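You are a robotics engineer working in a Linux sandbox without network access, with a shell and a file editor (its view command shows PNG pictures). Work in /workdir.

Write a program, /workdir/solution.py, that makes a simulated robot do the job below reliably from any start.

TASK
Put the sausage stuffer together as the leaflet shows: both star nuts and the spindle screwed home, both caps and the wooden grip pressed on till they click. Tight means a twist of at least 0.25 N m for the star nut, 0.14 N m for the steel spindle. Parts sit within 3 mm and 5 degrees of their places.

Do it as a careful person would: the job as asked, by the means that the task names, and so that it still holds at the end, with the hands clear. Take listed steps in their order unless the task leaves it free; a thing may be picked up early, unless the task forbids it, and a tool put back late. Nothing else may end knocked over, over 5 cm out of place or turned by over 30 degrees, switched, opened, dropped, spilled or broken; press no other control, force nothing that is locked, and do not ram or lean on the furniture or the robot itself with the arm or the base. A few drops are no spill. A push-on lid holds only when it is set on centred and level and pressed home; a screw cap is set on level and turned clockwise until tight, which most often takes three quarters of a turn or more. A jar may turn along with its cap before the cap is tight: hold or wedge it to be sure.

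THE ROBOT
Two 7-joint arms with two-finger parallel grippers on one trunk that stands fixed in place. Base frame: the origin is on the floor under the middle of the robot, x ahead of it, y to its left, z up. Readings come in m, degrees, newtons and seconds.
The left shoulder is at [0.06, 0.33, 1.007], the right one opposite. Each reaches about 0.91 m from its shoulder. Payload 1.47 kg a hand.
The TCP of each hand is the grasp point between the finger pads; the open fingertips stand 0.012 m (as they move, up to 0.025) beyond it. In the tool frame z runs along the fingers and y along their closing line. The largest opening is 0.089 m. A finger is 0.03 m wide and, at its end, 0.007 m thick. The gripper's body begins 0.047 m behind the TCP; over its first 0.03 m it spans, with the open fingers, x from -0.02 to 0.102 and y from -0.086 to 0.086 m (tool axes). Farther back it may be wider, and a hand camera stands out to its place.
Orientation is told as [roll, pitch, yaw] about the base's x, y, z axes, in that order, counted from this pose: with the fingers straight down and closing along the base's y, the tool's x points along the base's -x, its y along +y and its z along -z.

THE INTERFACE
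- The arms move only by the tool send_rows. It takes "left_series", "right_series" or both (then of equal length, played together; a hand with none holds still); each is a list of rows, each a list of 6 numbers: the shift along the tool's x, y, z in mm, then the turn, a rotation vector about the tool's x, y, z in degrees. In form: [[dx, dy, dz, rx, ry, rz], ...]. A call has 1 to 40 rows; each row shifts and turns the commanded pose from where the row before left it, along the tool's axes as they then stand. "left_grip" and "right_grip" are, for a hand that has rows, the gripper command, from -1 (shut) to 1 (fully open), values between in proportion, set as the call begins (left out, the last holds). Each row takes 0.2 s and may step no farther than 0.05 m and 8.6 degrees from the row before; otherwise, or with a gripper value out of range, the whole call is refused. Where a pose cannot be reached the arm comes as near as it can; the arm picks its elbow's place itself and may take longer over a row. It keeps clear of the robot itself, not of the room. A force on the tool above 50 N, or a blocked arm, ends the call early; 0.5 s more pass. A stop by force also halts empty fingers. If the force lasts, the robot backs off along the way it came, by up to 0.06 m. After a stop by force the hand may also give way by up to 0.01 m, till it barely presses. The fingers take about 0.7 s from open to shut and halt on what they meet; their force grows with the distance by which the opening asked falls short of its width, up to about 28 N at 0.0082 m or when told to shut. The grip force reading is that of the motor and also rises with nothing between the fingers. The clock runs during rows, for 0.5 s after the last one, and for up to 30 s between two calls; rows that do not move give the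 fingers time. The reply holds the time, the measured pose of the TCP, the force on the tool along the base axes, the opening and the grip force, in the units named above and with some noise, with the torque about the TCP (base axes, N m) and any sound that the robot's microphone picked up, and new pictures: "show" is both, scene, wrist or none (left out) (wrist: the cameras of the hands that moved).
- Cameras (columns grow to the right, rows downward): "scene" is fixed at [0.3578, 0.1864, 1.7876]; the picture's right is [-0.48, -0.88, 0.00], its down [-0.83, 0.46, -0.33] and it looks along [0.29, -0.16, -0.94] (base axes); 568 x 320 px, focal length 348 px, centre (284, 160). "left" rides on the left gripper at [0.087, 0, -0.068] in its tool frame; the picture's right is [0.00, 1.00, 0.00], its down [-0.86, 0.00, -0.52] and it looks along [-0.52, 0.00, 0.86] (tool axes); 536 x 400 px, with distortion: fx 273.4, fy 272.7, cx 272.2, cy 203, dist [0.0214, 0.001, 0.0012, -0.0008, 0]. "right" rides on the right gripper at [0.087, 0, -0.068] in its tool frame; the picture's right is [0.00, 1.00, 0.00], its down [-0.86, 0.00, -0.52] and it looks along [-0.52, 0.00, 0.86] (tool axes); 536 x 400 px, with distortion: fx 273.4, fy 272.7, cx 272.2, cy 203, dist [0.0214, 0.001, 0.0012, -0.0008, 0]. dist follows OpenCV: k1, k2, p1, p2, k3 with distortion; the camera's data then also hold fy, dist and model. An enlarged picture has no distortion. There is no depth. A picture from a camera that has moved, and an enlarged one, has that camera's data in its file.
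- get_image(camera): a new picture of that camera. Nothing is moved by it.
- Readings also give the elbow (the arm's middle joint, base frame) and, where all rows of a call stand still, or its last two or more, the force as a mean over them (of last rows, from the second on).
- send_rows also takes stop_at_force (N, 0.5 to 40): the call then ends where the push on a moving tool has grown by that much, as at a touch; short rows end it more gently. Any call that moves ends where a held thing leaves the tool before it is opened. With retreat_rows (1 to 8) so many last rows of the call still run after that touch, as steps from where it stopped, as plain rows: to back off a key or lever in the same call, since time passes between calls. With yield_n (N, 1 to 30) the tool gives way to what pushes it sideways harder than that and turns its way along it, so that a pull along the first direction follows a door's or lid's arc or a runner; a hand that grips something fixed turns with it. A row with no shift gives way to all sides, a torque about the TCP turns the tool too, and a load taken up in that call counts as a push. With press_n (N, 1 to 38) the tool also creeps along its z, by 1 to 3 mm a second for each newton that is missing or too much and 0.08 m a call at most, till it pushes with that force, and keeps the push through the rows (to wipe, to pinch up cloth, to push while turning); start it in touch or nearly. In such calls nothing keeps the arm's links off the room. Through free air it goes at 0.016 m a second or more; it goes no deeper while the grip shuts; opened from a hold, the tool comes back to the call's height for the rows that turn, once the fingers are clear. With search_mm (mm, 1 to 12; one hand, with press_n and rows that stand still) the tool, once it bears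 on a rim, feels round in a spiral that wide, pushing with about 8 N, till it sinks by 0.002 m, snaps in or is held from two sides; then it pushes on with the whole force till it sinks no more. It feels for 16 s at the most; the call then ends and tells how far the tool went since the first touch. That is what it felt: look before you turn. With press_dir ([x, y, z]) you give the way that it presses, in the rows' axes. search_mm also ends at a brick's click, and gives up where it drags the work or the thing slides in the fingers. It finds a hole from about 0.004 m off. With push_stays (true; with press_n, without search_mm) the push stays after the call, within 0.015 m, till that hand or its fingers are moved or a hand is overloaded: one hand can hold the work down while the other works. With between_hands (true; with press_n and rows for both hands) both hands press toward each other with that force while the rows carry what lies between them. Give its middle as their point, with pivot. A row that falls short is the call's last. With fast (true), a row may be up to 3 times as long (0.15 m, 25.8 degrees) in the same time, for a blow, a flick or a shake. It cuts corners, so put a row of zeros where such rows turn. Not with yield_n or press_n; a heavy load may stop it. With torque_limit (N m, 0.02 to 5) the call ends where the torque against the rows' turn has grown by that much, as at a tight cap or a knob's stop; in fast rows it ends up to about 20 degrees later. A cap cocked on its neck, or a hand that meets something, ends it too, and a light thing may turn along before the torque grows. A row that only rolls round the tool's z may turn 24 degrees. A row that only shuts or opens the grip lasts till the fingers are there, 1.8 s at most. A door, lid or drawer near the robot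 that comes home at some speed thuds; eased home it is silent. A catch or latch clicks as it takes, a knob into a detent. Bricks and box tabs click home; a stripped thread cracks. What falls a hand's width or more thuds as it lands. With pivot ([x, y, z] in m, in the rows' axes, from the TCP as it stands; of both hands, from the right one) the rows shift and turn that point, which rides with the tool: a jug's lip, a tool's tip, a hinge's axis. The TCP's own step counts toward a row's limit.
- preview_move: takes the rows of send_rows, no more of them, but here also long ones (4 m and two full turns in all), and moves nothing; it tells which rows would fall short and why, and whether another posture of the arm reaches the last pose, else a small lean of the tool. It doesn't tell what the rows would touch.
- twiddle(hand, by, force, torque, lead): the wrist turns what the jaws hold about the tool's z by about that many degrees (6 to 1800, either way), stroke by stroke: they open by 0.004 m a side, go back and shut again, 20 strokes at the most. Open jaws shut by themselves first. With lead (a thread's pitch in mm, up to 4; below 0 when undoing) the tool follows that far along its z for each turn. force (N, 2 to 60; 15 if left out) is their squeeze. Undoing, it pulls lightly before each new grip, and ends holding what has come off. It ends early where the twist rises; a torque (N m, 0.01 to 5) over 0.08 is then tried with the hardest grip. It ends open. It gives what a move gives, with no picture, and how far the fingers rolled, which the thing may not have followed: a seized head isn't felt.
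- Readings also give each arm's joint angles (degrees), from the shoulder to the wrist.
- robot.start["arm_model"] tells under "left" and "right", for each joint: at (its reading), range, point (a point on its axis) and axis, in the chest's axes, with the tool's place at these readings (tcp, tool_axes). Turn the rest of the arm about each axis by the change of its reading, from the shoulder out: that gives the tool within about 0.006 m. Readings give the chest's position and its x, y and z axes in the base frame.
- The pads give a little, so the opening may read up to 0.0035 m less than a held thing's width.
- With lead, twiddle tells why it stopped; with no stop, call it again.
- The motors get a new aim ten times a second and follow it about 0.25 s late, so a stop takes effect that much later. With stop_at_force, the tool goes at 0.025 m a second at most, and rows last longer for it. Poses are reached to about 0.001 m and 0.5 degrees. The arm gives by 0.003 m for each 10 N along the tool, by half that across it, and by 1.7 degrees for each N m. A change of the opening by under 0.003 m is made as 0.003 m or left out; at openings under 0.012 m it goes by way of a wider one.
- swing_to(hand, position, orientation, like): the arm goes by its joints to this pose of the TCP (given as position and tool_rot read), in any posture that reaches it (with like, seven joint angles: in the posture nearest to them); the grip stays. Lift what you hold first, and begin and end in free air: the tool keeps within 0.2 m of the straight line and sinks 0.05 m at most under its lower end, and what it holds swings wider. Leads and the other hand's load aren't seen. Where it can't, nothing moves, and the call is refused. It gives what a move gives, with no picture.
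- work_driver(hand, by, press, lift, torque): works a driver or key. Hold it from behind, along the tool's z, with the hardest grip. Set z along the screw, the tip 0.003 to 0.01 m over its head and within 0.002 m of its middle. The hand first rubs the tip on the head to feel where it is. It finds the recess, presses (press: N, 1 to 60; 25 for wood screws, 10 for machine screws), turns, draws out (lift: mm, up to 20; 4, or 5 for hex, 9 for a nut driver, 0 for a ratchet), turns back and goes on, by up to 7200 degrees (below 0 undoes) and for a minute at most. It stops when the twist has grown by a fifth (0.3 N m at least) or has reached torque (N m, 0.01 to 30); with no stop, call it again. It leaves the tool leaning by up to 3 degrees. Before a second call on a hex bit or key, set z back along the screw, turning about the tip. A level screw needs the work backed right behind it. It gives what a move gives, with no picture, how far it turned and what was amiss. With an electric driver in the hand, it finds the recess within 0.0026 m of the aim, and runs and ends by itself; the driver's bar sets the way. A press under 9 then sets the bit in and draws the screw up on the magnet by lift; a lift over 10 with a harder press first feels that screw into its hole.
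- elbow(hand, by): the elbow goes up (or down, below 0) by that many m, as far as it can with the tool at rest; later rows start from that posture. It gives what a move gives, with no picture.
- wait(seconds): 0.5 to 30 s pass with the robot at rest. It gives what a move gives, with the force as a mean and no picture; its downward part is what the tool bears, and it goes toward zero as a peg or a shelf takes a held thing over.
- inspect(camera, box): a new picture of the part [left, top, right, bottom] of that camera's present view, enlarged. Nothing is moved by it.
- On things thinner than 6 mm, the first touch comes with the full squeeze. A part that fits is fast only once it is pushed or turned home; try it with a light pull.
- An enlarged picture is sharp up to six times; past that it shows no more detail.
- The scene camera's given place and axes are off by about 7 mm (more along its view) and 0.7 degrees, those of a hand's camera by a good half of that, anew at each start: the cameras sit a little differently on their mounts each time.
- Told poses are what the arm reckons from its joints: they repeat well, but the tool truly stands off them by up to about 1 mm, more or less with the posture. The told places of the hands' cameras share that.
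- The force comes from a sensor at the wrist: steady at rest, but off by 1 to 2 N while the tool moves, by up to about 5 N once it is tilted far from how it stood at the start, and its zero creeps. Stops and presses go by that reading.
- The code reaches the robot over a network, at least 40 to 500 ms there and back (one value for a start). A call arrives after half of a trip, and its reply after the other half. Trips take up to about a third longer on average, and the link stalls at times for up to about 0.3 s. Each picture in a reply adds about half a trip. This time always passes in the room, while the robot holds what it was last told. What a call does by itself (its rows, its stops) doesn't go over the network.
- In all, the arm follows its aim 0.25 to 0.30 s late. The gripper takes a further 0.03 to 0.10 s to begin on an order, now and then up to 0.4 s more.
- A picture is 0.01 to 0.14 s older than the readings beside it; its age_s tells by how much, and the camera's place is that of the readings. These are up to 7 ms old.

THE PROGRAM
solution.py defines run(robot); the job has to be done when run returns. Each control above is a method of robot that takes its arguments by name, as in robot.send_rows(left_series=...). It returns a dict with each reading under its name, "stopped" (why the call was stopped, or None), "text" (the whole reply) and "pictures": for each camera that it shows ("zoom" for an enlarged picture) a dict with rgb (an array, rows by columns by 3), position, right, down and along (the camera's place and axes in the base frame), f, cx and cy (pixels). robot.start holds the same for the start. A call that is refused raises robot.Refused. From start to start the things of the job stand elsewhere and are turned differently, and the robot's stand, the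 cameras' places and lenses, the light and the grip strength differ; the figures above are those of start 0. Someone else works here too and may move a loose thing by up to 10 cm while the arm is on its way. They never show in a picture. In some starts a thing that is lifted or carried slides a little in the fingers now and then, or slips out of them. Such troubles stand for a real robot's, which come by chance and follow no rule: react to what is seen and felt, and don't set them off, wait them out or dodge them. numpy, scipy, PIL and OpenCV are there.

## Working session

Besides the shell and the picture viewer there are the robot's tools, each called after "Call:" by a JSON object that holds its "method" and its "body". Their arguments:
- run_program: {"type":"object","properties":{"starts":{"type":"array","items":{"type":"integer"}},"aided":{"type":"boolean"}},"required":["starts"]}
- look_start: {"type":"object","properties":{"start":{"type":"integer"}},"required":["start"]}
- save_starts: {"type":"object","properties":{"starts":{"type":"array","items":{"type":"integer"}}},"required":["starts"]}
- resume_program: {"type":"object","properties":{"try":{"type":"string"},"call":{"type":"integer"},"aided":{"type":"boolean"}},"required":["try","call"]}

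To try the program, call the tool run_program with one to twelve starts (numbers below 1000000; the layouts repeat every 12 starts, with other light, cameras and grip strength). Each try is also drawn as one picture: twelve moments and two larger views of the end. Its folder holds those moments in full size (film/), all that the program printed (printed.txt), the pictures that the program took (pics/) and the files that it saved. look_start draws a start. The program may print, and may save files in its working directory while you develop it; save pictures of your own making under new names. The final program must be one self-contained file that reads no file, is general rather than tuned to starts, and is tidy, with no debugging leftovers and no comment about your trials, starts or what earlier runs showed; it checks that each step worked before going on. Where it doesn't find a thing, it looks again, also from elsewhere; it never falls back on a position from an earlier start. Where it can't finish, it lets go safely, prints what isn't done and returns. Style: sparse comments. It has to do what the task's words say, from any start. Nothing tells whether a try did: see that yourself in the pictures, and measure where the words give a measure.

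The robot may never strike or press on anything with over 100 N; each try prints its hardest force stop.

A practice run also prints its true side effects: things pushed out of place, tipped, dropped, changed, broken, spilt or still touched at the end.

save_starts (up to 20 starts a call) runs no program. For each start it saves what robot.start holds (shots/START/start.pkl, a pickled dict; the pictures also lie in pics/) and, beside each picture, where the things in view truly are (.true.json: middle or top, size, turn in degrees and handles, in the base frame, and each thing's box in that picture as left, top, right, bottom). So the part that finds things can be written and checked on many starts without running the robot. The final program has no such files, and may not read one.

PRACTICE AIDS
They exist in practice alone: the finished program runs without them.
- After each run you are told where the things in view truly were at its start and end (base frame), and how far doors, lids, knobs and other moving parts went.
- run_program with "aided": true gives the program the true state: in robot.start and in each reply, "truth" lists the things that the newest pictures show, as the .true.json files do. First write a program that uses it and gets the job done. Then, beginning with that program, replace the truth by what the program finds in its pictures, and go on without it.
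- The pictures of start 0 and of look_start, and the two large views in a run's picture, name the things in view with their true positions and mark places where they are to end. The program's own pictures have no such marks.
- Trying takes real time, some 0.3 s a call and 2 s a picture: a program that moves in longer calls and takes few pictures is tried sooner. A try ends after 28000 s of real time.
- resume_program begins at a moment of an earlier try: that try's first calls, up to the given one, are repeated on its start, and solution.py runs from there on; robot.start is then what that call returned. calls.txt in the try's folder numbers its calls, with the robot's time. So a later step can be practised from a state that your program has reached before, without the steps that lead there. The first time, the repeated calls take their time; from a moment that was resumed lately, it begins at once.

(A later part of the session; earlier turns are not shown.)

Call:
{"method": "run_program", "body": {"starts": [132,133,134,135,136,137,138,139,140,141,142,143], "aided": true}}

```text
start 132: the program ran to its end; ended at 2111 s after 1035 calls; force stops 0; side effects: none; picture: runs/027_start132/film.png
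truly, at the start (base frame, m): stuffer base middle [0.759, 0.051, 0.805], turned -94.0 degrees; filled canister middle [0.697, 0.355, 0.778], turned -90.0 degrees; white nozzle middle [0.721, 0.452, 0.74], turned -51.0 degrees; white piston middle [0.56, 0.186, 0.744], turned -179.0 degrees; green crossbar middle [0.655, -0.195, 0.744], turned -90.0 degrees; spacer tube middle [0.73, -0.155, 0.793], turned -90.0 degrees; spacer tube middle [0.73, -0.225, 0.793], turned -90.0 degrees; black handwheel middle [0.6, 0.455, 0.741], turned -90.0 degrees; star nut middle [0.58, -0.111, 0.738], turned -90.0 degrees; star nut middle [0.58, -0.183, 0.738], turned -90.0 degrees; yellow vent cap middle [0.809, -0.315, 0.733], turned 130.0 degrees; steel spindle middle [0.659, -0.355, 0.741], turned -27.0 degrees; red wheel cap middle [0.529, -0.25, 0.731], turned 92.0 degrees; wooden grip middle [0.616, -0.309, 0.748], turned 1.0 degrees; press parts board middle [0.66, -0.235, 0.739], turned -90.0 degrees; canister board middle [0.66, 0.355, 0.728], turned -90.0 degrees
truly, at the end (base frame, m): stuffer base middle [0.758, 0.051, 0.805], turned -94.0 degrees; filled canister middle [0.772, 0.05, 0.786], turned -94.0 degrees; white nozzle middle [0.667, 0.057, 0.763], turned -94.0 degrees; white piston middle [0.76, 0.05, 0.824], turned -94.0 degrees; green crossbar middle [0.758, 0.051, 0.882], turned -94.0 degrees; spacer tube middle [0.753, -0.028, 0.801], turned -73.0 degrees; spacer tube middle [0.765, 0.131, 0.801], turned -167.0 degrees; black handwheel middle [0.759, 0.05, 0.925], turned 145.0 degrees; star nut middle [0.764, 0.131, 0.89], turned -125.0 degrees; star nut middle [0.753, -0.029, 0.89], turned -150.0 degrees; yellow vent cap middle [0.758, 0.024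, 0.833], turned -145.0 degrees; steel spindle middle [0.758, 0.051, 0.878], turned 54.0 degrees; red wheel cap middle [0.758, 0.051, 0.933], turned 40.0 degrees; wooden grip middle [0.727, 0.073, 0.944], turned -58.0 degrees
left []

start 133: the program ran to its end; ended at 2431 s after 1031 calls; force stops 0; side effects: none; picture: runs/027_start133/film.png
truly, at the start (base frame, m): stuffer base middle [0.727, 0.121, 0.805], turned -91.0 degrees; filled canister middle [0.697, 0.405, 0.778], turned -90.0 degrees; white nozzle middle [0.772, 0.49, 0.738], turned -105.0 degrees; white piston middle [0.557, 0.302, 0.746], turned -2.0 degrees; green crossbar middle [0.655, -0.145, 0.744], turned -90.0 degrees; spacer tube middle [0.73, -0.105, 0.793], turned -90.0 degrees; spacer tube middle [0.73, -0.175, 0.793], turned -90.0 degrees; black handwheel middle [0.6, 0.505, 0.741], turned -90.0 degrees; star nut middle [0.599, -0.02, 0.73], turned 175.0 degrees; star nut middle [0.567, -0.121, 0.738], turned -102.0 degrees; yellow vent cap middle [0.698, -0.201, 0.741], turned -104.0 degrees; steel spindle middle [0.705, -0.26, 0.741], turned 147.0 degrees; red wheel cap middle [0.58, -0.198, 0.737], turned -90.0 degrees; wooden grip middle [0.55, -0.264, 0.748], turned -117.0 degrees; press parts board middle [0.66, -0.185, 0.739], turned -90.0 degrees; canister board middle [0.66, 0.405, 0.728], turned -90.0 degrees
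truly, at the end (base frame, m): stuffer base middle [0.727, 0.121, 0.805], turned -91.0 degrees; filled canister middle [0.739, 0.122, 0.786], turned -90.0 degrees; white nozzle middle [0.634, 0.123, 0.763], turned -90.0 degrees; white piston middle [0.727, 0.121, 0.824], turned -108.0 degrees; green crossbar middle [0.727, 0.12, 0.882], turned -91.0 degrees; spacer tube middle [0.729, 0.202, 0.801], turned -108.0 degrees; spacer tube middle [0.725, 0.041, 0.801], turned -83.0 degrees; black handwheel middle [0.727, 0.121, 0.925], turned -177.0 degrees; star nut middle [0.725, 0.041, 0.89], turned -117.0 degrees; star nut middle [0.729, 0.201, 0.89], turned -60.0 degrees; yellow vent cap middle [0.718, 0.096, 0.833], turned -30.0 degrees; steel spindle middle [0.727, 0.12, 0.878], turned 91.0 degrees; red wheel cap middle [0.727, 0.12, 0.933], turned -124.0 degrees; wooden grip middle [0.687, 0.118, 0.944], turned -49.0 degrees
Looking again: the right arm found no way
Looking again: the red cap was not gripped
left []

start 134: the program ran to its end; ended at 2296 s after 1127 calls; force stops 0; side effects: none; picture: runs/027_start134/film.png
truly, at the start (base frame, m): stuffer base middle [0.781, 0.125, 0.805], turned -91.0 degrees; filled canister middle [0.695, 0.412, 0.778], turned -90.0 degrees; white nozzle middle [0.73, 0.517, 0.74], turned -128.0 degrees; white piston middle [0.55, 0.246, 0.744], turned 84.0 degrees; green crossbar middle [0.658, -0.142, 0.744], turned -89.0 degrees; spacer tube middle [0.733, -0.102, 0.793], turned -89.0 degrees; spacer tube middle [0.734, -0.172, 0.793], turned -89.0 degrees; black handwheel middle [0.598, 0.512, 0.741], turned -90.0 degrees; star nut middle [0.558, -0.03, 0.738], turned -69.0 degrees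; star nut middle [0.583, -0.131, 0.738], turned -89.0 degrees; yellow vent cap middle [0.647, -0.288, 0.741], turned -84.0 degrees; steel spindle middle [0.765, -0.297, 0.741], turned 5.0 degrees; red wheel cap middle [0.615, -0.197, 0.737], turned 116.0 degrees; wooden grip middle [0.572, -0.227, 0.748], turned -3.0 degrees; press parts board middle [0.664, -0.182, 0.739], turned -89.0 degrees; canister board middle [0.658, 0.412, 0.728], turned -90.0 degrees
truly, at the end (base frame, m): stuffer base middle [0.781, 0.125, 0.805], turned -91.0 degrees; filled canister middle [0.794, 0.124, 0.786], turned -92.0 degrees; white nozzle middle [0.689, 0.128, 0.763], turned -92.0 degrees; white piston middle [0.782, 0.125, 0.824], turned -61.0 degrees; green crossbar middle [0.781, 0.125, 0.882], turned -91.0 degrees; spacer tube middle [0.782, 0.205, 0.801], turned -113.0 degrees; spacer tube middle [0.779, 0.045, 0.801], turned -101.0 degrees; black handwheel middle [0.781, 0.125, 0.925], turned 172.0 degrees; star nut middle [0.782, 0.205, 0.89], turned -3.0 degrees; star nut middle [0.779, 0.045, 0.89], turned -16.0 degrees; yellow vent cap middle [0.795, 0.102, 0.833], turned 61.0 degrees; steel spindle middle [0.781, 0.125, 0.878], turned -102.0 degrees; red wheel cap middle [0.781, 0.125, 0.933], turned 144.0 degrees; wooden grip middle [0.742, 0.131, 0.944], turned 74.0 degrees
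Looking again: the piston slipped out of the fingers
Looking again: the star nut was not gripped
left []

start 135: the program ran to its end; ended at 2061 s after 948 calls; force stops 0; side effects: stuffer spindle is still touched; picture: runs/027_start135/film.png
truly, at the start (base frame, m): stuffer base middle [0.504, 0.512, 0.805], turned 59.0 degrees; filled canister middle [0.277, 0.708, 0.778], turned -45.0 degrees; white nozzle middle [0.22, 0.799, 0.745], turned -45.0 degrees; white piston middle [0.344, 0.599, 0.746], turned -63.0 degrees; green crossbar middle [0.636, 0.29, 0.744], turned -45.0 degrees; spacer tube middle [0.661, 0.371, 0.793], turned -45.0 degrees; spacer tube middle [0.711, 0.322, 0.793], turned -45.0 degrees; black handwheel middle [0.138, 0.711, 0.741], turned -45.0 degrees; star nut middle [0.688, 0.474, 0.73], turned 53.0 degrees; star nut middle [0.552, 0.29, 0.738], turned -105.0 degrees; steel spindle middle [0.785, 0.219, 0.783], turned -45.0 degrees; red wheel cap middle [0.597, 0.146, 0.731], turned 127.0 degrees; wooden grip middle [0.684, 0.114, 0.748], turned -1.0 degrees; canister board middle [0.251, 0.682, 0.728], turned -45.0 degrees; press parts board middle [0.668, 0.265, 0.739], turned -45.0 degrees; leaflet middle [0.675, 0.768, 0.853], turned -33.0 degrees
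truly, at the end (base frame, m): stuffer base middle [0.504, 0.512, 0.805], turned 59.0 degrees; filled canister middle [0.493, 0.517, 0.786], turned 60.0 degrees; white nozzle middle [0.583, 0.465, 0.763], turned 60.0 degrees; white piston middle [0.503, 0.512, 0.824], turned 58.0 degrees; green crossbar middle [0.503, 0.512, 0.882], turned 58.0 degrees; spacer tube middle [0.545, 0.581, 0.801], turned -54.0 degrees; spacer tube middle [0.462, 0.444, 0.801], turned -53.0 degrees; black handwheel middle [0.138, 0.711, 0.741], turned -45.0 degrees; star nut middle [0.545, 0.581, 0.89], turned -1.0 degrees; star nut middle [0.462, 0.444, 0.89], turned -73.0 degrees; steel spindle middle [0.511, 0.51, 0.97], turned -81.0 degrees; red wheel cap middle [0.597, 0.146, 0.731], turned 127.0 degrees; wooden grip middle [0.706, 0.196, 0.748], turned 8.0 degrees; leaflet middle [0.675, 0.768, 0.853], turned -33.0 degrees; press parts board middle [0.668, 0.343, 0.739], turned -36.0 degrees; canister board middle [0.251, 0.682, 0.728], turned -45.0 degrees
Looking again: the crossbar has slid too far in the fingers
Looking again: the star nut did not go in
Looking again: the star nut did not go in
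Looking again: the thread of the star nut did not take

start 136: the simulator could not run this start; take another

start 137: the simulator could not run this start; take another

start 138: the program ran to its end; ended at 1284 s after 557 calls; force stops 0; side effects: none; picture: runs/027_start138/film.png
truly, at the start (base frame, m): stuffer base middle [0.659, 0.096, 0.805], turned 9.0 degrees; filled canister middle [0.682, 0.399, 0.778], turned -88.0 degrees; white nozzle middle [0.713, 0.511, 0.74], turned 138.0 degrees; white piston middle [0.553, 0.277, 0.746], turned 71.0 degrees; green crossbar middle [0.655, -0.145, 0.744], turned -90.0 degrees; spacer tube middle [0.73, -0.105, 0.793], turned -90.0 degrees; spacer tube middle [0.73, -0.175, 0.793], turned -90.0 degrees; black handwheel middle [0.582, 0.496, 0.741], turned -88.0 degrees; star nut middle [0.828, -0.058, 0.73], turned 142.0 degrees; star nut middle [0.535, -0.128, 0.73], turned -151.0 degrees; yellow vent cap middle [0.804, -0.31, 0.733], turned -88.0 degrees; steel spindle middle [0.551, -0.307, 0.738], turned 135.0 degrees; red wheel cap middle [0.695, -0.158, 0.737], turned 97.0 degrees; wooden grip middle [0.754, -0.251, 0.748], turned 103.0 degrees; press parts board middle [0.66, -0.185, 0.739], turned -90.0 degrees
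truly, at the end (base frame, m): stuffer base middle [0.659, 0.096, 0.805], turned 9.0 degrees; filled canister middle [0.657, 0.106, 0.786], turned 10.0 degrees; white nozzle middle [0.674, 0.003, 0.763], turned 10.0 degrees; white piston middle [0.659, 0.095, 0.824], turned -3.0 degrees; green crossbar middle [0.655, -0.145, 0.744], turned -90.0 degrees; spacer tube middle [0.738, 0.109, 0.801], turned -102.0 degrees; spacer tube middle [0.581, 0.083, 0.801], turned -29.0 degrees; black handwheel middle [0.582, 0.496, 0.741], turned -88.0 degrees; star nut middle [0.828, -0.058, 0.73], turned 142.0 degrees; star nut middle [0.535, -0.128, 0.73], turned -151.0 degrees; yellow vent cap middle [0.686, 0.094, 0.833], turned -103.0 degrees; steel spindle middle [0.551, -0.307, 0.738], turned 135.0 degrees; red wheel cap middle [0.695, -0.158, 0.737], turned 97.0 degrees; wooden grip middle [0.754, -0.251, 0.748], turned 102.0 degrees; press parts board middle [0.66, -0.185, 0.739], turned -90.0 degrees
Looking again: the canister is not in the fingers as it was
Looking again: the vent cap was not gripped
Looking again: the tube did not go in
Looking again: the tube slipped out of the fingers
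Looking again: the tube is not where it was

start 139: the program did not end by itself; ended at 62 s after 45 calls; force stops 0; side effects: none; picture: runs/027_start139/film.png
truly, at the start (base frame, m): stuffer base middle [0.738, 0.11, 0.805], turned -105.0 degrees; filled canister middle [0.692, 0.411, 0.778], turned -88.0 degrees; white nozzle middle [0.766, 0.508, 0.738], turned 68.0 degrees; white piston middle [0.563, 0.294, 0.746], turned -167.0 degrees; green crossbar middle [0.652, -0.132, 0.744], turned 86.0 degrees; spacer tube middle [0.73, -0.105, 0.793], turned -90.0 degrees; spacer tube middle [0.73, -0.175, 0.793], turned -90.0 degrees; black handwheel middle [0.592, 0.509, 0.741], turned -88.0 degrees; star nut middle [0.729, -0.051, 0.738], turned 84.0 degrees; star nut middle [0.546, -0.102, 0.738], turned -55.0 degrees; yellow vent cap middle [0.693, -0.262, 0.741], turned -19.0 degrees; steel spindle middle [0.632, -0.293, 0.741], turned -94.0 degrees; red wheel cap middle [0.527, -0.042, 0.731], turned -89.0 degrees; wooden grip middle [0.561, -0.29, 0.748], turned -106.0 degrees; canister board middle [0.655, 0.41, 0.728], turned -88.0 degrees; press parts board middle [0.66, -0.185, 0.739], turned -90.0 degrees
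truly, at the end (base frame, m): stuffer base middle [0.738, 0.11, 0.805], turned -105.0 degrees; filled canister middle [0.692, 0.411, 0.778], turned -88.0 degrees; white nozzle middle [0.766, 0.508, 0.738], turned 68.0 degrees; white piston middle [0.563, 0.294, 0.746], turned -167.0 degrees; green crossbar middle [0.652, -0.132, 0.744], turned 86.0 degrees; spacer tube middle [0.73, -0.105, 0.793], turned -90.0 degrees; spacer tube middle [0.73, -0.175, 0.793], turned -90.0 degrees; black handwheel middle [0.592, 0.509, 0.741], turned -88.0 degrees; star nut middle [0.729, -0.051, 0.738], turned 84.0 degrees; star nut middle [0.546, -0.102, 0.738], turned -55.0 degrees; steel spindle middle [0.632, -0.293, 0.741], turned -94.0 degrees; red wheel cap middle [0.527, -0.042, 0.731], turned -89.0 degrees; wooden grip middle [0.561, -0.29, 0.748], turned -106.0 degrees; canister board middle [0.655, 0.41, 0.728], turned -88.0 degrees

start 140: the simulator could not run this start; take another

start 141: the program did not end by itself; ended at 100 s after 67 calls; force stops 0; side effects: none; picture: runs/027_start141/film.png
truly, at the start (base frame, m): stuffer base middle [0.715, 0.11, 0.805], turned -90.0 degrees; filled canister middle [0.696, 0.408, 0.778], turned -88.0 degrees; white nozzle middle [0.715, 0.514, 0.745], turned -88.0 degrees; white piston middle [0.571, 0.259, 0.746], turned 68.0 degrees; green crossbar middle [0.817, -0.018, 0.736], turned -88.0 degrees; spacer tube middle [0.731, -0.107, 0.793], turned -89.0 degrees; spacer tube middle [0.732, -0.177, 0.793], turned -89.0 degrees; black handwheel middle [0.595, 0.505, 0.741], turned -88.0 degrees; star nut middle [0.553, -0.025, 0.73], turned 67.0 degrees; star nut middle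 [0.563, -0.124, 0.738], turned 5.0 degrees; yellow vent cap middle [0.631, -0.3, 0.741], turned -61.0 degrees; steel spindle middle [0.717, -0.253, 0.741], turned 120.0 degrees; red wheel cap middle [0.671, -0.147, 0.737], turned 81.0 degrees; wooden grip middle [0.815, -0.308, 0.74], turned -3.0 degrees; canister board middle [0.659, 0.407, 0.728], turned -88.0 degrees; press parts board middle [0.662, -0.188, 0.739], turned -89.0 degrees
truly, at the end (base frame, m): stuffer base middle [0.715, 0.11, 0.805], turned -90.0 degrees; filled canister middle [0.696, 0.408, 0.778], turned -88.0 degrees; white nozzle middle [0.715, 0.514, 0.745], turned -88.0 degrees; white piston middle [0.571, 0.259, 0.746], turned 68.0 degrees; green crossbar middle [0.817, -0.018, 0.736], turned -88.0 degrees; spacer tube middle [0.731, -0.107, 0.793], turned -89.0 degrees; spacer tube middle [0.732, -0.177, 0.793], turned -89.0 degrees; black handwheel middle [0.595, 0.505, 0.741], turned -88.0 degrees; star nut middle [0.553, -0.025, 0.73], turned 67.0 degrees; star nut middle [0.563, -0.124, 0.738], turned 5.0 degrees; yellow vent cap middle [0.631, -0.3, 0.741], turned -61.0 degrees; steel spindle middle [0.717, -0.253, 0.741], turned 120.0 degrees; red wheel cap middle [0.671, -0.147, 0.737], turned 81.0 degrees; wooden grip middle [0.815, -0.308, 0.74], turned -3.0 degrees; canister board middle [0.659, 0.407, 0.728], turned -88.0 degrees

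start 142: the program did not end by itself; ended at 65 s after 45 calls; force stops 0; side effects: none; picture: runs/027_start142/film.png
truly, at the start (base frame, m): stuffer base middle [0.687, 0.103, 0.805], turned -88.0 degrees; filled canister middle [0.687, 0.402, 0.778], turned -91.0 degrees; white nozzle middle [0.713, 0.506, 0.745], turned -91.0 degrees; white piston middle [0.617, 0.282, 0.746], turned 159.0 degrees; green crossbar middle [0.655, -0.145, 0.744], turned -90.0 degrees; spacer tube middle [0.73, -0.105, 0.793], turned -90.0 degrees; spacer tube middle [0.73, -0.175, 0.793], turned -90.0 degrees; black handwheel middle [0.593, 0.504, 0.741], turned -91.0 degrees; star nut middle [0.585, -0.12, 0.738], turned 168.0 degrees; star nut middle [0.709, -0.048, 0.738], turned -176.0 degrees; yellow vent cap middle [0.692, -0.242, 0.741], turned 149.0 degrees; steel spindle middle [0.555, -0.294, 0.738], turned 117.0 degrees; red wheel cap middle [0.547, -0.049, 0.737], turned -32.0 degrees; wooden grip middle [0.761, -0.26, 0.748], turned 133.0 degrees; canister board middle [0.65, 0.403, 0.728], turned -91.0 degrees; press parts board middle [0.66, -0.185, 0.739], turned -90.0 degrees
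truly, at the end (base frame, m): stuffer base middle [0.687, 0.103, 0.805], turned -88.0 degrees; filled canister middle [0.687, 0.402, 0.778], turned -91.0 degrees; white nozzle middle [0.713, 0.506, 0.745], turned -91.0 degrees; white piston middle [0.617, 0.282, 0.746], turned 159.0 degrees; green crossbar middle [0.655, -0.145, 0.744], turned -90.0 degrees; spacer tube middle [0.73, -0.105, 0.793], turned -90.0 degrees; spacer tube middle [0.73, -0.175, 0.793], turned -90.0 degrees; black handwheel middle [0.593, 0.504, 0.741], turned -91.0 degrees; star nut middle [0.585, -0.12, 0.738], turned 168.0 degrees; star nut middle [0.709, -0.048, 0.738], turned -176.0 degrees; yellow vent cap middle [0.692, -0.242, 0.741], turned 149.0 degrees; steel spindle middle [0.555, -0.294, 0.738], turned 117.0 degrees; red wheel cap middle [0.547, -0.049, 0.737], turned -32.0 degrees; wooden grip middle [0.761, -0.26, 0.748], turned 133.0 degrees; canister board middle [0.65, 0.403, 0.728], turned -91.0 degrees

start 143: the program ran to its end; ended at 1870 s after 812 calls; force stops 0; side effects: stuffer spindle is still touched; picture: runs/027_start143/film.png
truly, at the start (base frame, m): stuffer base middle [0.476, 0.501, 0.805], turned 62.0 degrees; filled canister middle [0.277, 0.708, 0.778], turned -45.0 degrees; white nozzle middle [0.216, 0.811, 0.74], turned -158.0 degrees; white piston middle [0.273, 0.544, 0.746], turned 88.0 degrees; green crossbar middle [0.658, 0.297, 0.744], turned 133.0 degrees; spacer tube middle [0.661, 0.371, 0.793], turned -45.0 degrees; spacer tube middle [0.711, 0.322, 0.793], turned -45.0 degrees; black handwheel middle [0.151, 0.641, 0.741], turned 63.0 degrees; star nut middle [0.692, 0.468, 0.73], turned 106.0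 degrees; star nut middle [0.547, 0.232, 0.738], turned 148.0 degrees; yellow vent cap middle [0.645, 0.14, 0.741], turned 42.0 degrees; steel spindle middle [0.748, 0.173, 0.741], turned 16.0 degrees; red wheel cap middle [0.605, 0.252, 0.737], turned 126.0 degrees; wooden grip middle [0.665, 0.174, 0.748], turned -43.0 degrees; canister board middle [0.251, 0.682, 0.728], turned -45.0 degrees; press parts board middle [0.668, 0.265, 0.739], turned -45.0 degrees
truly, at the end (base frame, m): stuffer base middle [0.476, 0.501, 0.805], turned 62.0 degrees; filled canister middle [0.466, 0.505, 0.786], turned 62.0 degrees; white piston middle [0.476, 0.5, 0.824], turned 62.0 degrees; green crossbar middle [0.476, 0.5, 0.882], turned -118.0 degrees; spacer tube middle [0.514, 0.572, 0.801], turned -50.0 degrees; spacer tube middle [0.438, 0.431, 0.801], turned -67.0 degrees; black handwheel middle [0.151, 0.641, 0.741], turned 63.0 degrees; star nut middle [0.438, 0.43, 0.89], turned 107.0 degrees; star nut middle [0.514, 0.571, 0.89], turned 167.0 degrees; yellow vent cap middle [0.489, 0.524, 0.833], turned -161.0 degrees; steel spindle middle [0.446, 0.466, 1.008], turned -145.0 degrees; red wheel cap middle [0.605, 0.253, 0.737], turned 126.0 degrees; wooden grip middle [0.665, 0.174, 0.748], turned -43.0 degrees; press parts board middle [0.668, 0.266, 0.739], turned -45.0 degrees; canister board middle [0.251, 0.682, 0.728], turned -45.0 degrees
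Looking again: the left camera could not be brought to bear
Looking again: the left camera could not be brought to bear
Looking again: the left camera could not be brought to bear
Looking again: the left camera could not be brought to bear
```

```bash
cd /workdir; ls; ls runs | tail -20; cat lg.sh; wc -l src/*; free -m
```

```text
build.py
check.py
data
ed.py
exp
lg.sh
mont.py
o1.txt
o2.txt
pics
runs
sh.py
shots
solution.py
src
start0
v
023_start4
024_start4
025_start4
026_start121
026_start126
026_start129
026_start130
026_start131
027_start132
027_start133
027_start134
027_start135
027_start136
027_start137
027_start138
027_start139
027_start140
027_start141
027_start142
027_start143
#!/bin/bash
# lg.sh [run-prefix] : out.txt (without see/hold lines unless V=1) and contact calls
for d in $(ls -d /workdir/runs/${1:-$(ls /workdir/runs | tail -1 | cut -c1-3)}*); do echo "## $(basename $d)"
if [ -n "$V" ]; then cat $d/out.txt; else grep -v '^  see\|^  hold' $d/out.txt; fi
[ -n "$R" ] && grep "$R" $d/raw.txt | sed "s/send_rows //; s/'//g; s/stop_at_force/saf/; s/ (left hand)//; s/ (right hand)//" | cut -c1-330
done; true
  119 src/a_math.py
  166 src/b_solids.py
  160 src/c_parts.py
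  163 src/d_vision.py
  263 src/e_arm.py
  216 src/f_bench.py
  144 src/g_plan.py
  442 src/h_job.py
 1673 total
               total        used        free      shared  buff/cache   available
Mem:            3984         358        2760          13        1100        3626
Swap:              0           0           0
```

```bash
cd /workdir; cat src/h_job.py
```

```text
# ---------------------------------------------------------------- the job

HIGH = 1.10
ATTEMPTS = 6
POKES = [(0, 0, 0)] * 2 + [(*reach * level(140 * k)[:2], (0, 3, -3)[k % 3]) for k, reach in enumerate(np.linspace(1.2, 3, 12))]


def find_bench(views):
    """The frame of the two blue boards, x away from the robot, or None if the views show too little of them."""
    places = raised(lattice(np.arange(-20, 220), np.arange(-220, 220)) * 0.005, BOARD_TOP)
    blue = np.any([(view.likeness("blue", places) > 0.3) & view.shows(places) for view in views], 0)
    blue = np.uint8(blue & (norm(places[:, :2]) > 0.4)).reshape(-1, 440)
    for operation, radius in ((cv2.MORPH_OPEN, 1), (cv2.MORPH_CLOSE, 5), (cv2.MORPH_OPEN, 5)):
        blue = cv2.morphologyEx(blue, operation, disc(radius))
    if blue.sum() < 500:
        return None
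    corners = raised(cv2.boxPoints(cv2.minAreaRect(np.float32(places[blue.ravel() > 0, :2]))), 0)
    side, middle = max(corners[1:3] - corners[:2], key=norm), corners.mean(0)
    return frame(Z, side * np.sign(np.cross(middle, side)[2]), middle) if 0.7 < norm(side) < 1.1 else None


class Job:
    def __init__(self, robot):
        self.robot, self.parts = robot, make_parts()
        self.arms = [Arm(robot, "right"), Arm(robot, "left")]
        self.bench = Bench(np.eye(4), self.parts)
        self.active = None
        self.surveys = 0

    # ------------------------------------------------------------ moving about

    def use(self, arm):
        """Parks the other arm, or with None both."""
        if self.active not in (None, arm):
            self.travel(self.active, self.active.rest)
        self.active = arm

    def load(self, arm):
        """Points of the hand and of what it holds, in the tool's frame."""
        held = self.bench.group(arm.held, arm.hold) if arm.held else []
        return np.concatenate([hand_points(*[round(arm.width / MM)] * 2), *(apply(T, thinned(s.cloud, 500)) for s, T in held)])

    def travel(self, arm, goal):
        """Goes to a pose over all that is in the way; if the posture has to change, by way of a swing high up."""
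        planner, goal = Planner(self.bench, arm.held), arm.drawn_in(goal)
        for swung in (False, True):
            if swung:
                height = HIGH + (arm.held.shape.radius if arm.held else 0)
                arm.climb(height - arm.aim[2, 3])
                upward = arm.upward(goal, height - goal[2, 3])
                postures = arm.follow(arm.solve(goal)[1][0], upward) or arm.solve(upward[-1])[1]
                arm.swing(upward[-1], postures[-1])
            path = planner.route(arm, goal, self.load(arm), np.inf if swung else 0.7)
            if path:
                arm.glide(*path)
                if alike(arm.tool, path[-1], 6, 3):
                    return
        raise Trouble(f"the {arm.side} arm found no way")

    def rise(self, arm):
        """Lifts the hand, with what it holds, clear of all that is under it."""
        points = np.r_[self.load(arm), hand_points(0, round(arm.width / MM))]
        clear = Planner(self.bench, arm.held).clearing(apply(arm.aim, points))
        arm.climb(max(clear + 0.01, 0), length=0.01)

    # ------------------------------------------------------------ looking

    def begin(self):
        """Parks the arms, finds the boards and keeps the arms that reach them."""
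        for arm in self.arms:
            arm.climb(HIGH - arm.aim[2, 3])
        for arm in sorted(self.arms, key=lambda arm: -arm.tool[1, 3] * arm.shoulder[1]):
            self.travel(arm, arm.rest)
        picture = self.robot.get_image(camera="scene")["pictures"]["scene"]
        views = [View(picture, camera_of(picture))]
        for arm, bearing in product(self.arms, (-25, 10, 45)):
            if find_bench(views) is None:
                self.use(arm)
                spot = arm.shoulder * [1, 1, 0] + 0.58 * level(bearing * np.sign(arm.shoulder[1])) + TABLE * Z
                self.travel(arm, self.vantage(arm, spot, 0))
                views.append(arm.view_of(*arm.panorama()))
        origin = find_bench(views)
        if origin is None:
            raise Trouble("the boards were not found")
        self.bench = Bench(origin, self.parts)
        distances = [norm((arm.shoulder - origin[:3, 3])[:2]) for arm in self.arms]
        self.arms = [arm for arm, distance in zip(self.arms, distances) if distance <= max(0.8, min(distances))]

    def vantage(self, arm, spot, roll, height=0.43):
        """A tool pose from which the hand's camera looks down on the spot."""
        ways = lattice(np.arange(0, 360, 20), [1, 10, 20, 30, 40], [0, 180])
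        looks = level(ways[:, 0]) * np.tan(np.radians(ways[:, 1:2])) - Z
        poses = [frame(look, level(heading(self.bench.origin[:3, 0]) + roll + flip), spot - height * look) @ inv(MOUNT)
                 for look, flip in zip(looks, ways[:, 2])]
        return poses[np.argmin(arm.solve(np.array(poses))[0] + (ways[:, 1] / 20) ** 2)]

    def panoramas(self):
        """Views of the whole bench, from other vantages each time."""
        self.surveys += 1
        sign, views = (-1) ** self.surveys, []
        width = 0.4 + 0.05 * ((self.surveys - 1) // 2 % 3)
        stations = zip([0.02, -0.04, 0.09, -0.04, 0.09, 0.0][::sign], np.linspace(-width, width, 6), [20, -20, 0, 20, 0, -20])
        for arm, share in zip(self.arms, np.array_split(list(stations), len(self.arms))):
            self.use(arm)
            shots = []
            for x, y, roll in share:
                self.travel(arm, self.vantage(arm, apply(self.bench.origin, np.array([x, y, TABLE])), roll * sign))
                arm.jaws(OPEN)
                shots.append(arm.panorama())
            arm.calibrate([picture for picture, _ in shots])
            views += [arm.view_of(*shot) for shot in shots]
        return views

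    def survey(self):
        if not self.bench.boards:
            self.begin()
        for _ in range(2):
            self.bench.update(self.panoramas())
            if all(part.place is not None for part in self.parts) and all(arm.calibrated for arm in self.arms):
                break

    def approach(self, arm, part, goal, afresh=False):
        """Comes to hover over a tool pose given in a part's frame, and measures the part from two sides on the way."""
        views = []
        for lift, aside in ((0.04, 0.09 if afresh else 0.045), (0, 0)):
            T = lifted(part.pose @ goal, lift)
            self.travel(arm, T @ shift(Y * np.copysign(aside, T[:3, 1] @ (arm.aim - T)[:3, 3])))
            near = part.shape.cloud[norm((part.shape.cloud - goal[:3, 3])[:, :2]) < 0.06]
            views.append(arm.look(apply(part.pose, part.shape.cloud if aside or afresh or not len(near) else near)))
            self.measure(part, views, afresh)

    def examine(self, part):
        """Takes a close look at a loose part."""
        spot = apply(part.pose, part.shape.middle)
        arm = min(self.arms, key=lambda arm: norm(spot - arm.shoulder) - 0.05 * (arm is self.active))
        self.use(arm)
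        self.approach(arm, part, inv(part.pose) @ self.vantage(arm, spot, 0, 0.19 + part.shape.radius / 2), afresh=True)

    def measure(self, part, views, afresh=False):
        """Corrects the pose of a part from close views; afresh, it also tries the other ways it could lie."""
        screens, T = self.bench.others(part, self.active.held), part.pose
        fitted, span = self.bench.group(part, T)[1:], np.arange(-6, 6.1, 1) * MM
        starts = [T, scan([(part.shape, T)], lattice(span, span, [0]), views, screens + fitted)[1] @ T]
        if afresh and len(views) > 1:
            starts += [T for T in self.bench.seek(part, views)[1:] if T is not None]
        if part.parent:
            fits = [refine([(part.shape, T)], views, leeway([1, 1, 0.3], [0.05, 0.05, 3]), screens + fitted) for T in starts]
        else:
            fits = [self.bench.rested(part, T, views, screens) for T in starts]
        support, T = max(fits, key=first)
        if support < (SEEN if len(views) > 1 else 0 if afresh else SEEN / 2):
            raise Trouble(f"the {part.name} is not where it was", part)
        if support > SEEN and (len(views) > 1 or not afresh):
            part.place = inv(part.parent.pose) @ T if part.parent else T

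    def measure_hold(self, arm):
        """Corrects where the part sits between the fingers, also if it has slid or swung there."""
        part = arm.held
        views = [arm.look(apply(arm.tool @ arm.hold, part.shape.cloud))]
        views[0].screens.pop()
        T, span = arm.tool @ arm.hold, np.arange(-12, 12.1, 1.5) * MM
        offsets = lattice(span, [0], span) @ arm.tool[:3, :3].T
        swung = [arm.tool @ turn(Y, swing) @ arm.hold for swing in range(-24, 25, 4)]
        _, motion, slid = max(((*scan(self.bench.group(part, S), offsets, views), S) for S in swung), key=first)
        (support, T), (slid_support, slid) = (
            refine(self.bench.group(part, start), views, leeway([slack, 0.3, slack], [0.7, 3, 1.5], arm.tool), sway=0.0005)
            for start, slack in ((T, 0.6), (motion @ slid, 4)))
        if max(support, slid_support) < SEEN:
            raise Trouble(f"the {part.name} is not in the fingers as it was")
        arm.hold = inv(arm.tool) @ (slid if slid_support > support + 0.08 else T)

    def check(self, arm, part):
        """Makes sure by sight that a fitted part is down on its seat, and notes how it is turned there."""
        seated, views, screens = part.pose, [], self.bench.others(part)
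        heights = Z * np.arange(-2 * MM, part.entry + 4 * MM, MM)[:, None]
        turned = [seated @ turn(Z, yaw) for yaw in (range(0, 360 // part.folds, 10) if part.thread else [0])]
        for aside in (0.04, -0.08, 0):
            views.append(arm.look(apply(seated, part.shape.cloud)))
            starts = turned + [scan(self.bench.group(part, T), heights, views, screens)[1] @ T for T in turned]
            support, T = max((refine(self.bench.group(part, T), views, leeway([0.7, 0.7, 2], [0.05, 0.05, 10]), screens)
                              for T in starts), key=first)
            if support > SEEN and T[2, 3] - seated[2, 3] < 3.5 * MM and len(views) > bool(part.thread):
                part.place = inv(part.parent.pose) @ at_height(T, seated[2, 3])
                return
            self.travel(arm, lifted(arm.aim, 0.02) @ shift(Y * aside))
        part.parent, part.place = None, T
        raise Trouble(f"the {part.name} is not down on its seat")

    # ------------------------------------------------------------ handling

    def hover(self, part, move):
        """Brings the hand just above a tool pose on a part."""
        arm, grasps = move.arm, move.grasps
        if arm is None:
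            raise Trouble(f"no hand reaches the {part.name}")
        self.use(arm)
        arm.jaws(grasps.opening * MM)
        clear = Planner(self.bench).clearing(apply(part.pose @ move.grasp, hand_points(grasps.width, grasps.opening)))
        self.approach(arm, part, inv(part.pose) @ lifted(part.pose @ move.grasp, clear))
        arm.glide(lifted(part.pose @ move.grasp, clear))

    def straddle(self, part, move):
        self.hover(part, move)
        move.arm.glide(part.pose @ move.grasp, length=3 * MM, stop_at_force=8)
        move.arm.room = move.grasps.opening * MM

    def grip(self, part, move):
        move.arm.jaws(0)
        if not -4.5 < move.arm.width / MM - move.grasps.width < 2:
            move.arm.settle()
        if not -4.5 < move.arm.width / MM - move.grasps.width < 2:
            raise Trouble(f"the {part.name} was not gripped", part)

    def pick(self, part, move):
        arm = move.arm
        self.straddle(part, move)
        self.grip(part, move)
        arm.settle()
        arm.take(part, inv(move.grasp))
        arm.glide(lifted(arm.aim, 0.025), length=6 * MM)
        self.measure_hold(arm)

    def release(self, arm):
        arm.held = None
        arm.jaws(arm.room)
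        arm.room = None
        self.rise(arm)

    def set_down(self, arm, T):
        self.travel(arm, lifted(T, 0.015) @ inv(arm.hold))
        with suppress(Trouble):
            self.measure_hold(arm)
        if arm.held:
            arm.move(*(lifted(T, height * MM) @ inv(arm.hold) for height in (10, -5)), length=1.5 * MM, stop_at_force=3)
            arm.held.place = T
        self.release(arm)

    def let_go(self):
        """After a mishap: puts back what is in the hand and lifts the hand clear."""
        arm = self.active
        if arm and arm.held:
            self.rise(arm)
            self.set_down(arm, arm.held.place)
        elif arm and arm.room:
            self.release(arm)
        elif arm:
            self.rise(arm)

    def carry(self, part, relay):
        self.pick(part, relay.move)
        self.set_down(relay.move.arm, relay.stop)
        self.examine(part)

    def make_steady(self, part):
        """Moves a part that is to be pressed on to a level place, unless it stands on its whole foot."""
        self.examine(part)
        if not self.bench.steady(part):
            self.carry(part, Planner(self.bench, part).relay(self.arms, part, lambda source: 0.0))

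    def plan(self, part):
        """The move that brings a part to a free seat, and that seat. On the way it may be set down to change grip."""
        taken = [other.place[:3, 3] for other in self.parts if other.name == part.name and other.parent]
        seats = np.array([seat for seat in part.seats if all(norm(seat[:3, 3] - spot) > 0.02 for spot in taken)])
        extra = part.bias * (np.arange(len(seats)) > 0)
        planner = Planner(self.bench, part)

        def onward(source):
            return planner.choose(self.arms, part, source, part.host.pose @ seats, part.entry, extra, part.first_turn)

        move = onward(part.pose)
        if move.cost > 7:
            relay = planner.relay(self.arms, part, lambda source: onward(source).cost)
            if relay.cost + 2 < move.cost:
                self.carry(part, relay)
                move = onward(part.pose)
        return move, seats[move.index or 0]

    # ------------------------------------------------------------ fitting

    def offer(self, move, part, seat):
        """Brings the held part just above the mouth of its seat, as the hand's camera sees both."""
        arm, host = move.arm, part.host
        self.approach(arm, host, lifted(seat, part.entry + 0.015) @ inv(arm.hold))
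        self.measure_hold(arm)
        if not alike(inv(arm.hold), move.grasp, 12, 8):
            raise Trouble(f"the {part.name} has slid too far in the fingers")
        arm.glide(lifted(host.pose @ seat, part.entry + 5 * MM) @ inv(arm.hold))

    def lower(self, arm, T, short):
        """Sinks the held part toward a pose, poking about till it is at most `short` above it."""
        for x, y, spin in POKES:
            goal = shift(mm(x, y, 0)) @ turn(Z, spin, T[:3, 3]) @ T @ inv(arm.hold)
            if x or y:
                arm.glide(at_height(goal, arm.tool[2, 3] + 3 * MM))
            arm.move(lifted(goal, short - 6 * MM), length=2 * MM, stop_at_force=4, yield_n=2)
            if arm.tool[2, 3] - goal[2, 3] < short:
                return
        raise Trouble(f"the {arm.held.name} did not go in")

    def press(self, arm, tare, depth):
        """Pushes straight down, harder and harder and giving way to the sides, till a click is heard."""
        start, deepest = arm.aim, arm.tool[2, 3] - depth
        for _ in range(25):
            push = arm.force - tare
            if arm.clicked or push[2] > 28 or arm.tool[2, 3] < deepest:
                break
            arm.run([shift(mm(*0.4 * push[:2], -2)) @ arm.aim])
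        arm.glide(at_height(start, arm.tool[2, 3]), length=5 * MM)
        return arm.clicked

    def holds_fast(self, arm):
        """Tries the gripped part with a light pull."""
        start, was = arm.aim, arm.tool[2, 3]
        arm.glide(at_height(start, was + 3.5 * MM))
        fast = arm.tool[2, 3] - was < 1.5 * MM
        arm.glide(at_height(start, was))
        return fast

    def start_thread(self, arm, part, T):
        """Gives the held part its first turn, so that it stays on its thread."""
        for _ in range(3):
            start = lifted(arm.aim, -1.5 * MM)
            arm.run([turn(Z, -spin, T[:3, 3]) @ start for spin in range(0, part.first_turn + 1, 6)], torque_limit=0.3)
            if self.holds_fast(arm):
                return
            arm.glide(*(turn(Z, -spin, T[:3, 3]) @ lifted(start, 6 * MM) for spin in range(part.first_turn, -1, -6)))
            self.lower(arm, T, part.thread.length + MM)
        raise Trouble(f"the thread of the {part.name} did not take")

    def insert(self, arm, part, seat):
        T, tare = part.host.pose @ seat, arm.force
        length = part.thread.length if part.thread else 0
        arm.clicked = False
        self.lower(arm, T, length + (5.5 if part.clicks else 2.5) * MM)
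        if part.first_turn:
            self.start_thread(arm, part, T)
        part.fast = part.clicks and self.press(arm, tare, 8 * MM)
        part.parent, part.place = part.host, lifted(seat, length) @ turn(Z, -part.first_turn)
        self.release(arm)

    def push_home(self, part):
        """Presses on the top of a part with the shut fingertips."""
        move = Planner(self.bench, part).touch(self.arms, part)
        self.hover(part, move)
        arm, tare = move.arm, move.arm.force
        arm.clicked = False
        arm.move(lifted(part.pose @ move.grasp, -2 * MM), length=2 * MM, stop_at_force=4)
        part.fast = self.press(arm, tare, 8 * MM)
        self.rise(arm)
        if not part.fast:
            part.parent, part.place = None, part.pose
            raise Trouble(f"the {part.name} did not click")

    def tighten(self, arm, path, axis, torque):
        """Turns on step by step till the twist, read at rest, reaches the torque twice."""
        reached = 0
        for T in path:
            arm.glide(T)
            reached += arm.twist(axis) > torque
            if reached == 2:
                break
        return reached == 2

    def screw(self, part):
        """Turns a part that sits on its thread clockwise, stroke by stroke, till it is down and tight."""
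        _, pitch, torque = part.thread
        short = part.place[2, 3] - part.seats[0][2, 3]
        planner = Planner(self.bench, part)
        moves = {stroke: planner.choose(self.arms, part, part.pose, lifted(part.pose, -short)[None], short, stroke=stroke)
                 for stroke in (30, 60, 120, 180, 240)}
        stroke, move = min(moves.items(), key=lambda item: item[1].cost + 240 / item[0])
        self.straddle(part, move)
        arm, axis = move.arm, part.pose[:3, 3]
        start, stops = lifted(arm.aim, -short), 0
        while stroke > 30 and not arm.follow(arm.q, [turn(Z, -spin, axis) @ arm.aim for spin in range(0, stroke + 1, 5)]):
            stroke -= 15
        for _ in range(int((1.3 * short + 2 * MM) / pitch * 360 / stroke) + 6):
            tare, free = arm.twist(axis), arm.force
            self.grip(part, move)
            push = arm.force - free
            spins = np.linspace(0, stroke, stroke // (4 if stops or short < 1.5 * MM else 8) + 2)
            drops = np.minimum(pitch * spins / 360, short) + MM
            path = [turn(Z, -spin, axis) @ lifted(start, short - drop) for spin, drop in zip(spins, drops)]
            if stops % 2:
                part.fast = self.tighten(arm, path[1:12], axis, tare + torque * max(1.6 - 0.1 * stops, 1.1))
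                stops += 1
            elif arm.run(path, torque_limit=torque + 0.03):
                stops += 1
            else:
                drift = (push + arm.force - free) * mm(0.1, 0.1, 0)
                axis, start, stops = axis + drift, shift(drift) @ start, 0
            spin = (heading(start[:3, 1]) - heading(arm.tool[:3, 1]) + 20) % 360 - 20
            short = 0.0 if part.fast else max(short - pitch * spin / 360, 0)
            part.place = at_height(part.place, part.seats[0][2, 3] + short) @ turn(Z, -spin)
            if part.fast:
                return self.release(arm)
            arm.jaws(arm.room)
            back = np.linspace(spin, 0, int(abs(spin) / 16) + 2)
            arm.glide(*(turn(Z, -spin, axis) @ lifted(start, short) for spin in back), degrees=20, fast=True)
        raise Trouble(f"the {part.name} did not come tight")

    def fit(self, part):
        for needed in (part, part.host.root):
            if needed.place is None:
                raise Trouble(f"the {needed.name} was not found")
        if not part.parent:
            if part.host.grasps and not part.host.parent:
                self.make_steady(part.host)
            self.examine(part)
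            move, seat = self.plan(part)
            self.pick(part, move)
            self.offer(move, part, seat)
            self.insert(move.arm, part, seat)
        if part.thread and not part.fast:
            self.screw(part)
        if part.clicks and not part.fast:
            self.push_home(part)
        self.check(self.active, part)

    def assemble(self):
        """Fits the parts in order, looking over the bench anew after each mishap. Gives those that are left."""
        left, mishaps = self.parts[1:], 0
        while left and mishaps < ATTEMPTS:
            try:
                if mishaps or not self.surveys:
                    self.let_go()
                    self.survey()
                self.fit(left[0])
                left, mishaps = left[1:], 0
            except (Trouble, self.robot.Refused) as trouble:
                print(f"Looking again: {trouble}")
                mishaps += 1
                self.bench.doubt(getattr(trouble, "part", None))
        for step in (self.let_go, lambda: self.use(None)):
            with suppress(Trouble, self.robot.Refused):
                step()
        return left


def run(robot):
    left = Job(robot).assemble()
    print("Not fitted: " + ", ".join(part.name for part in left) if left else "The stuffer is put together.")
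```

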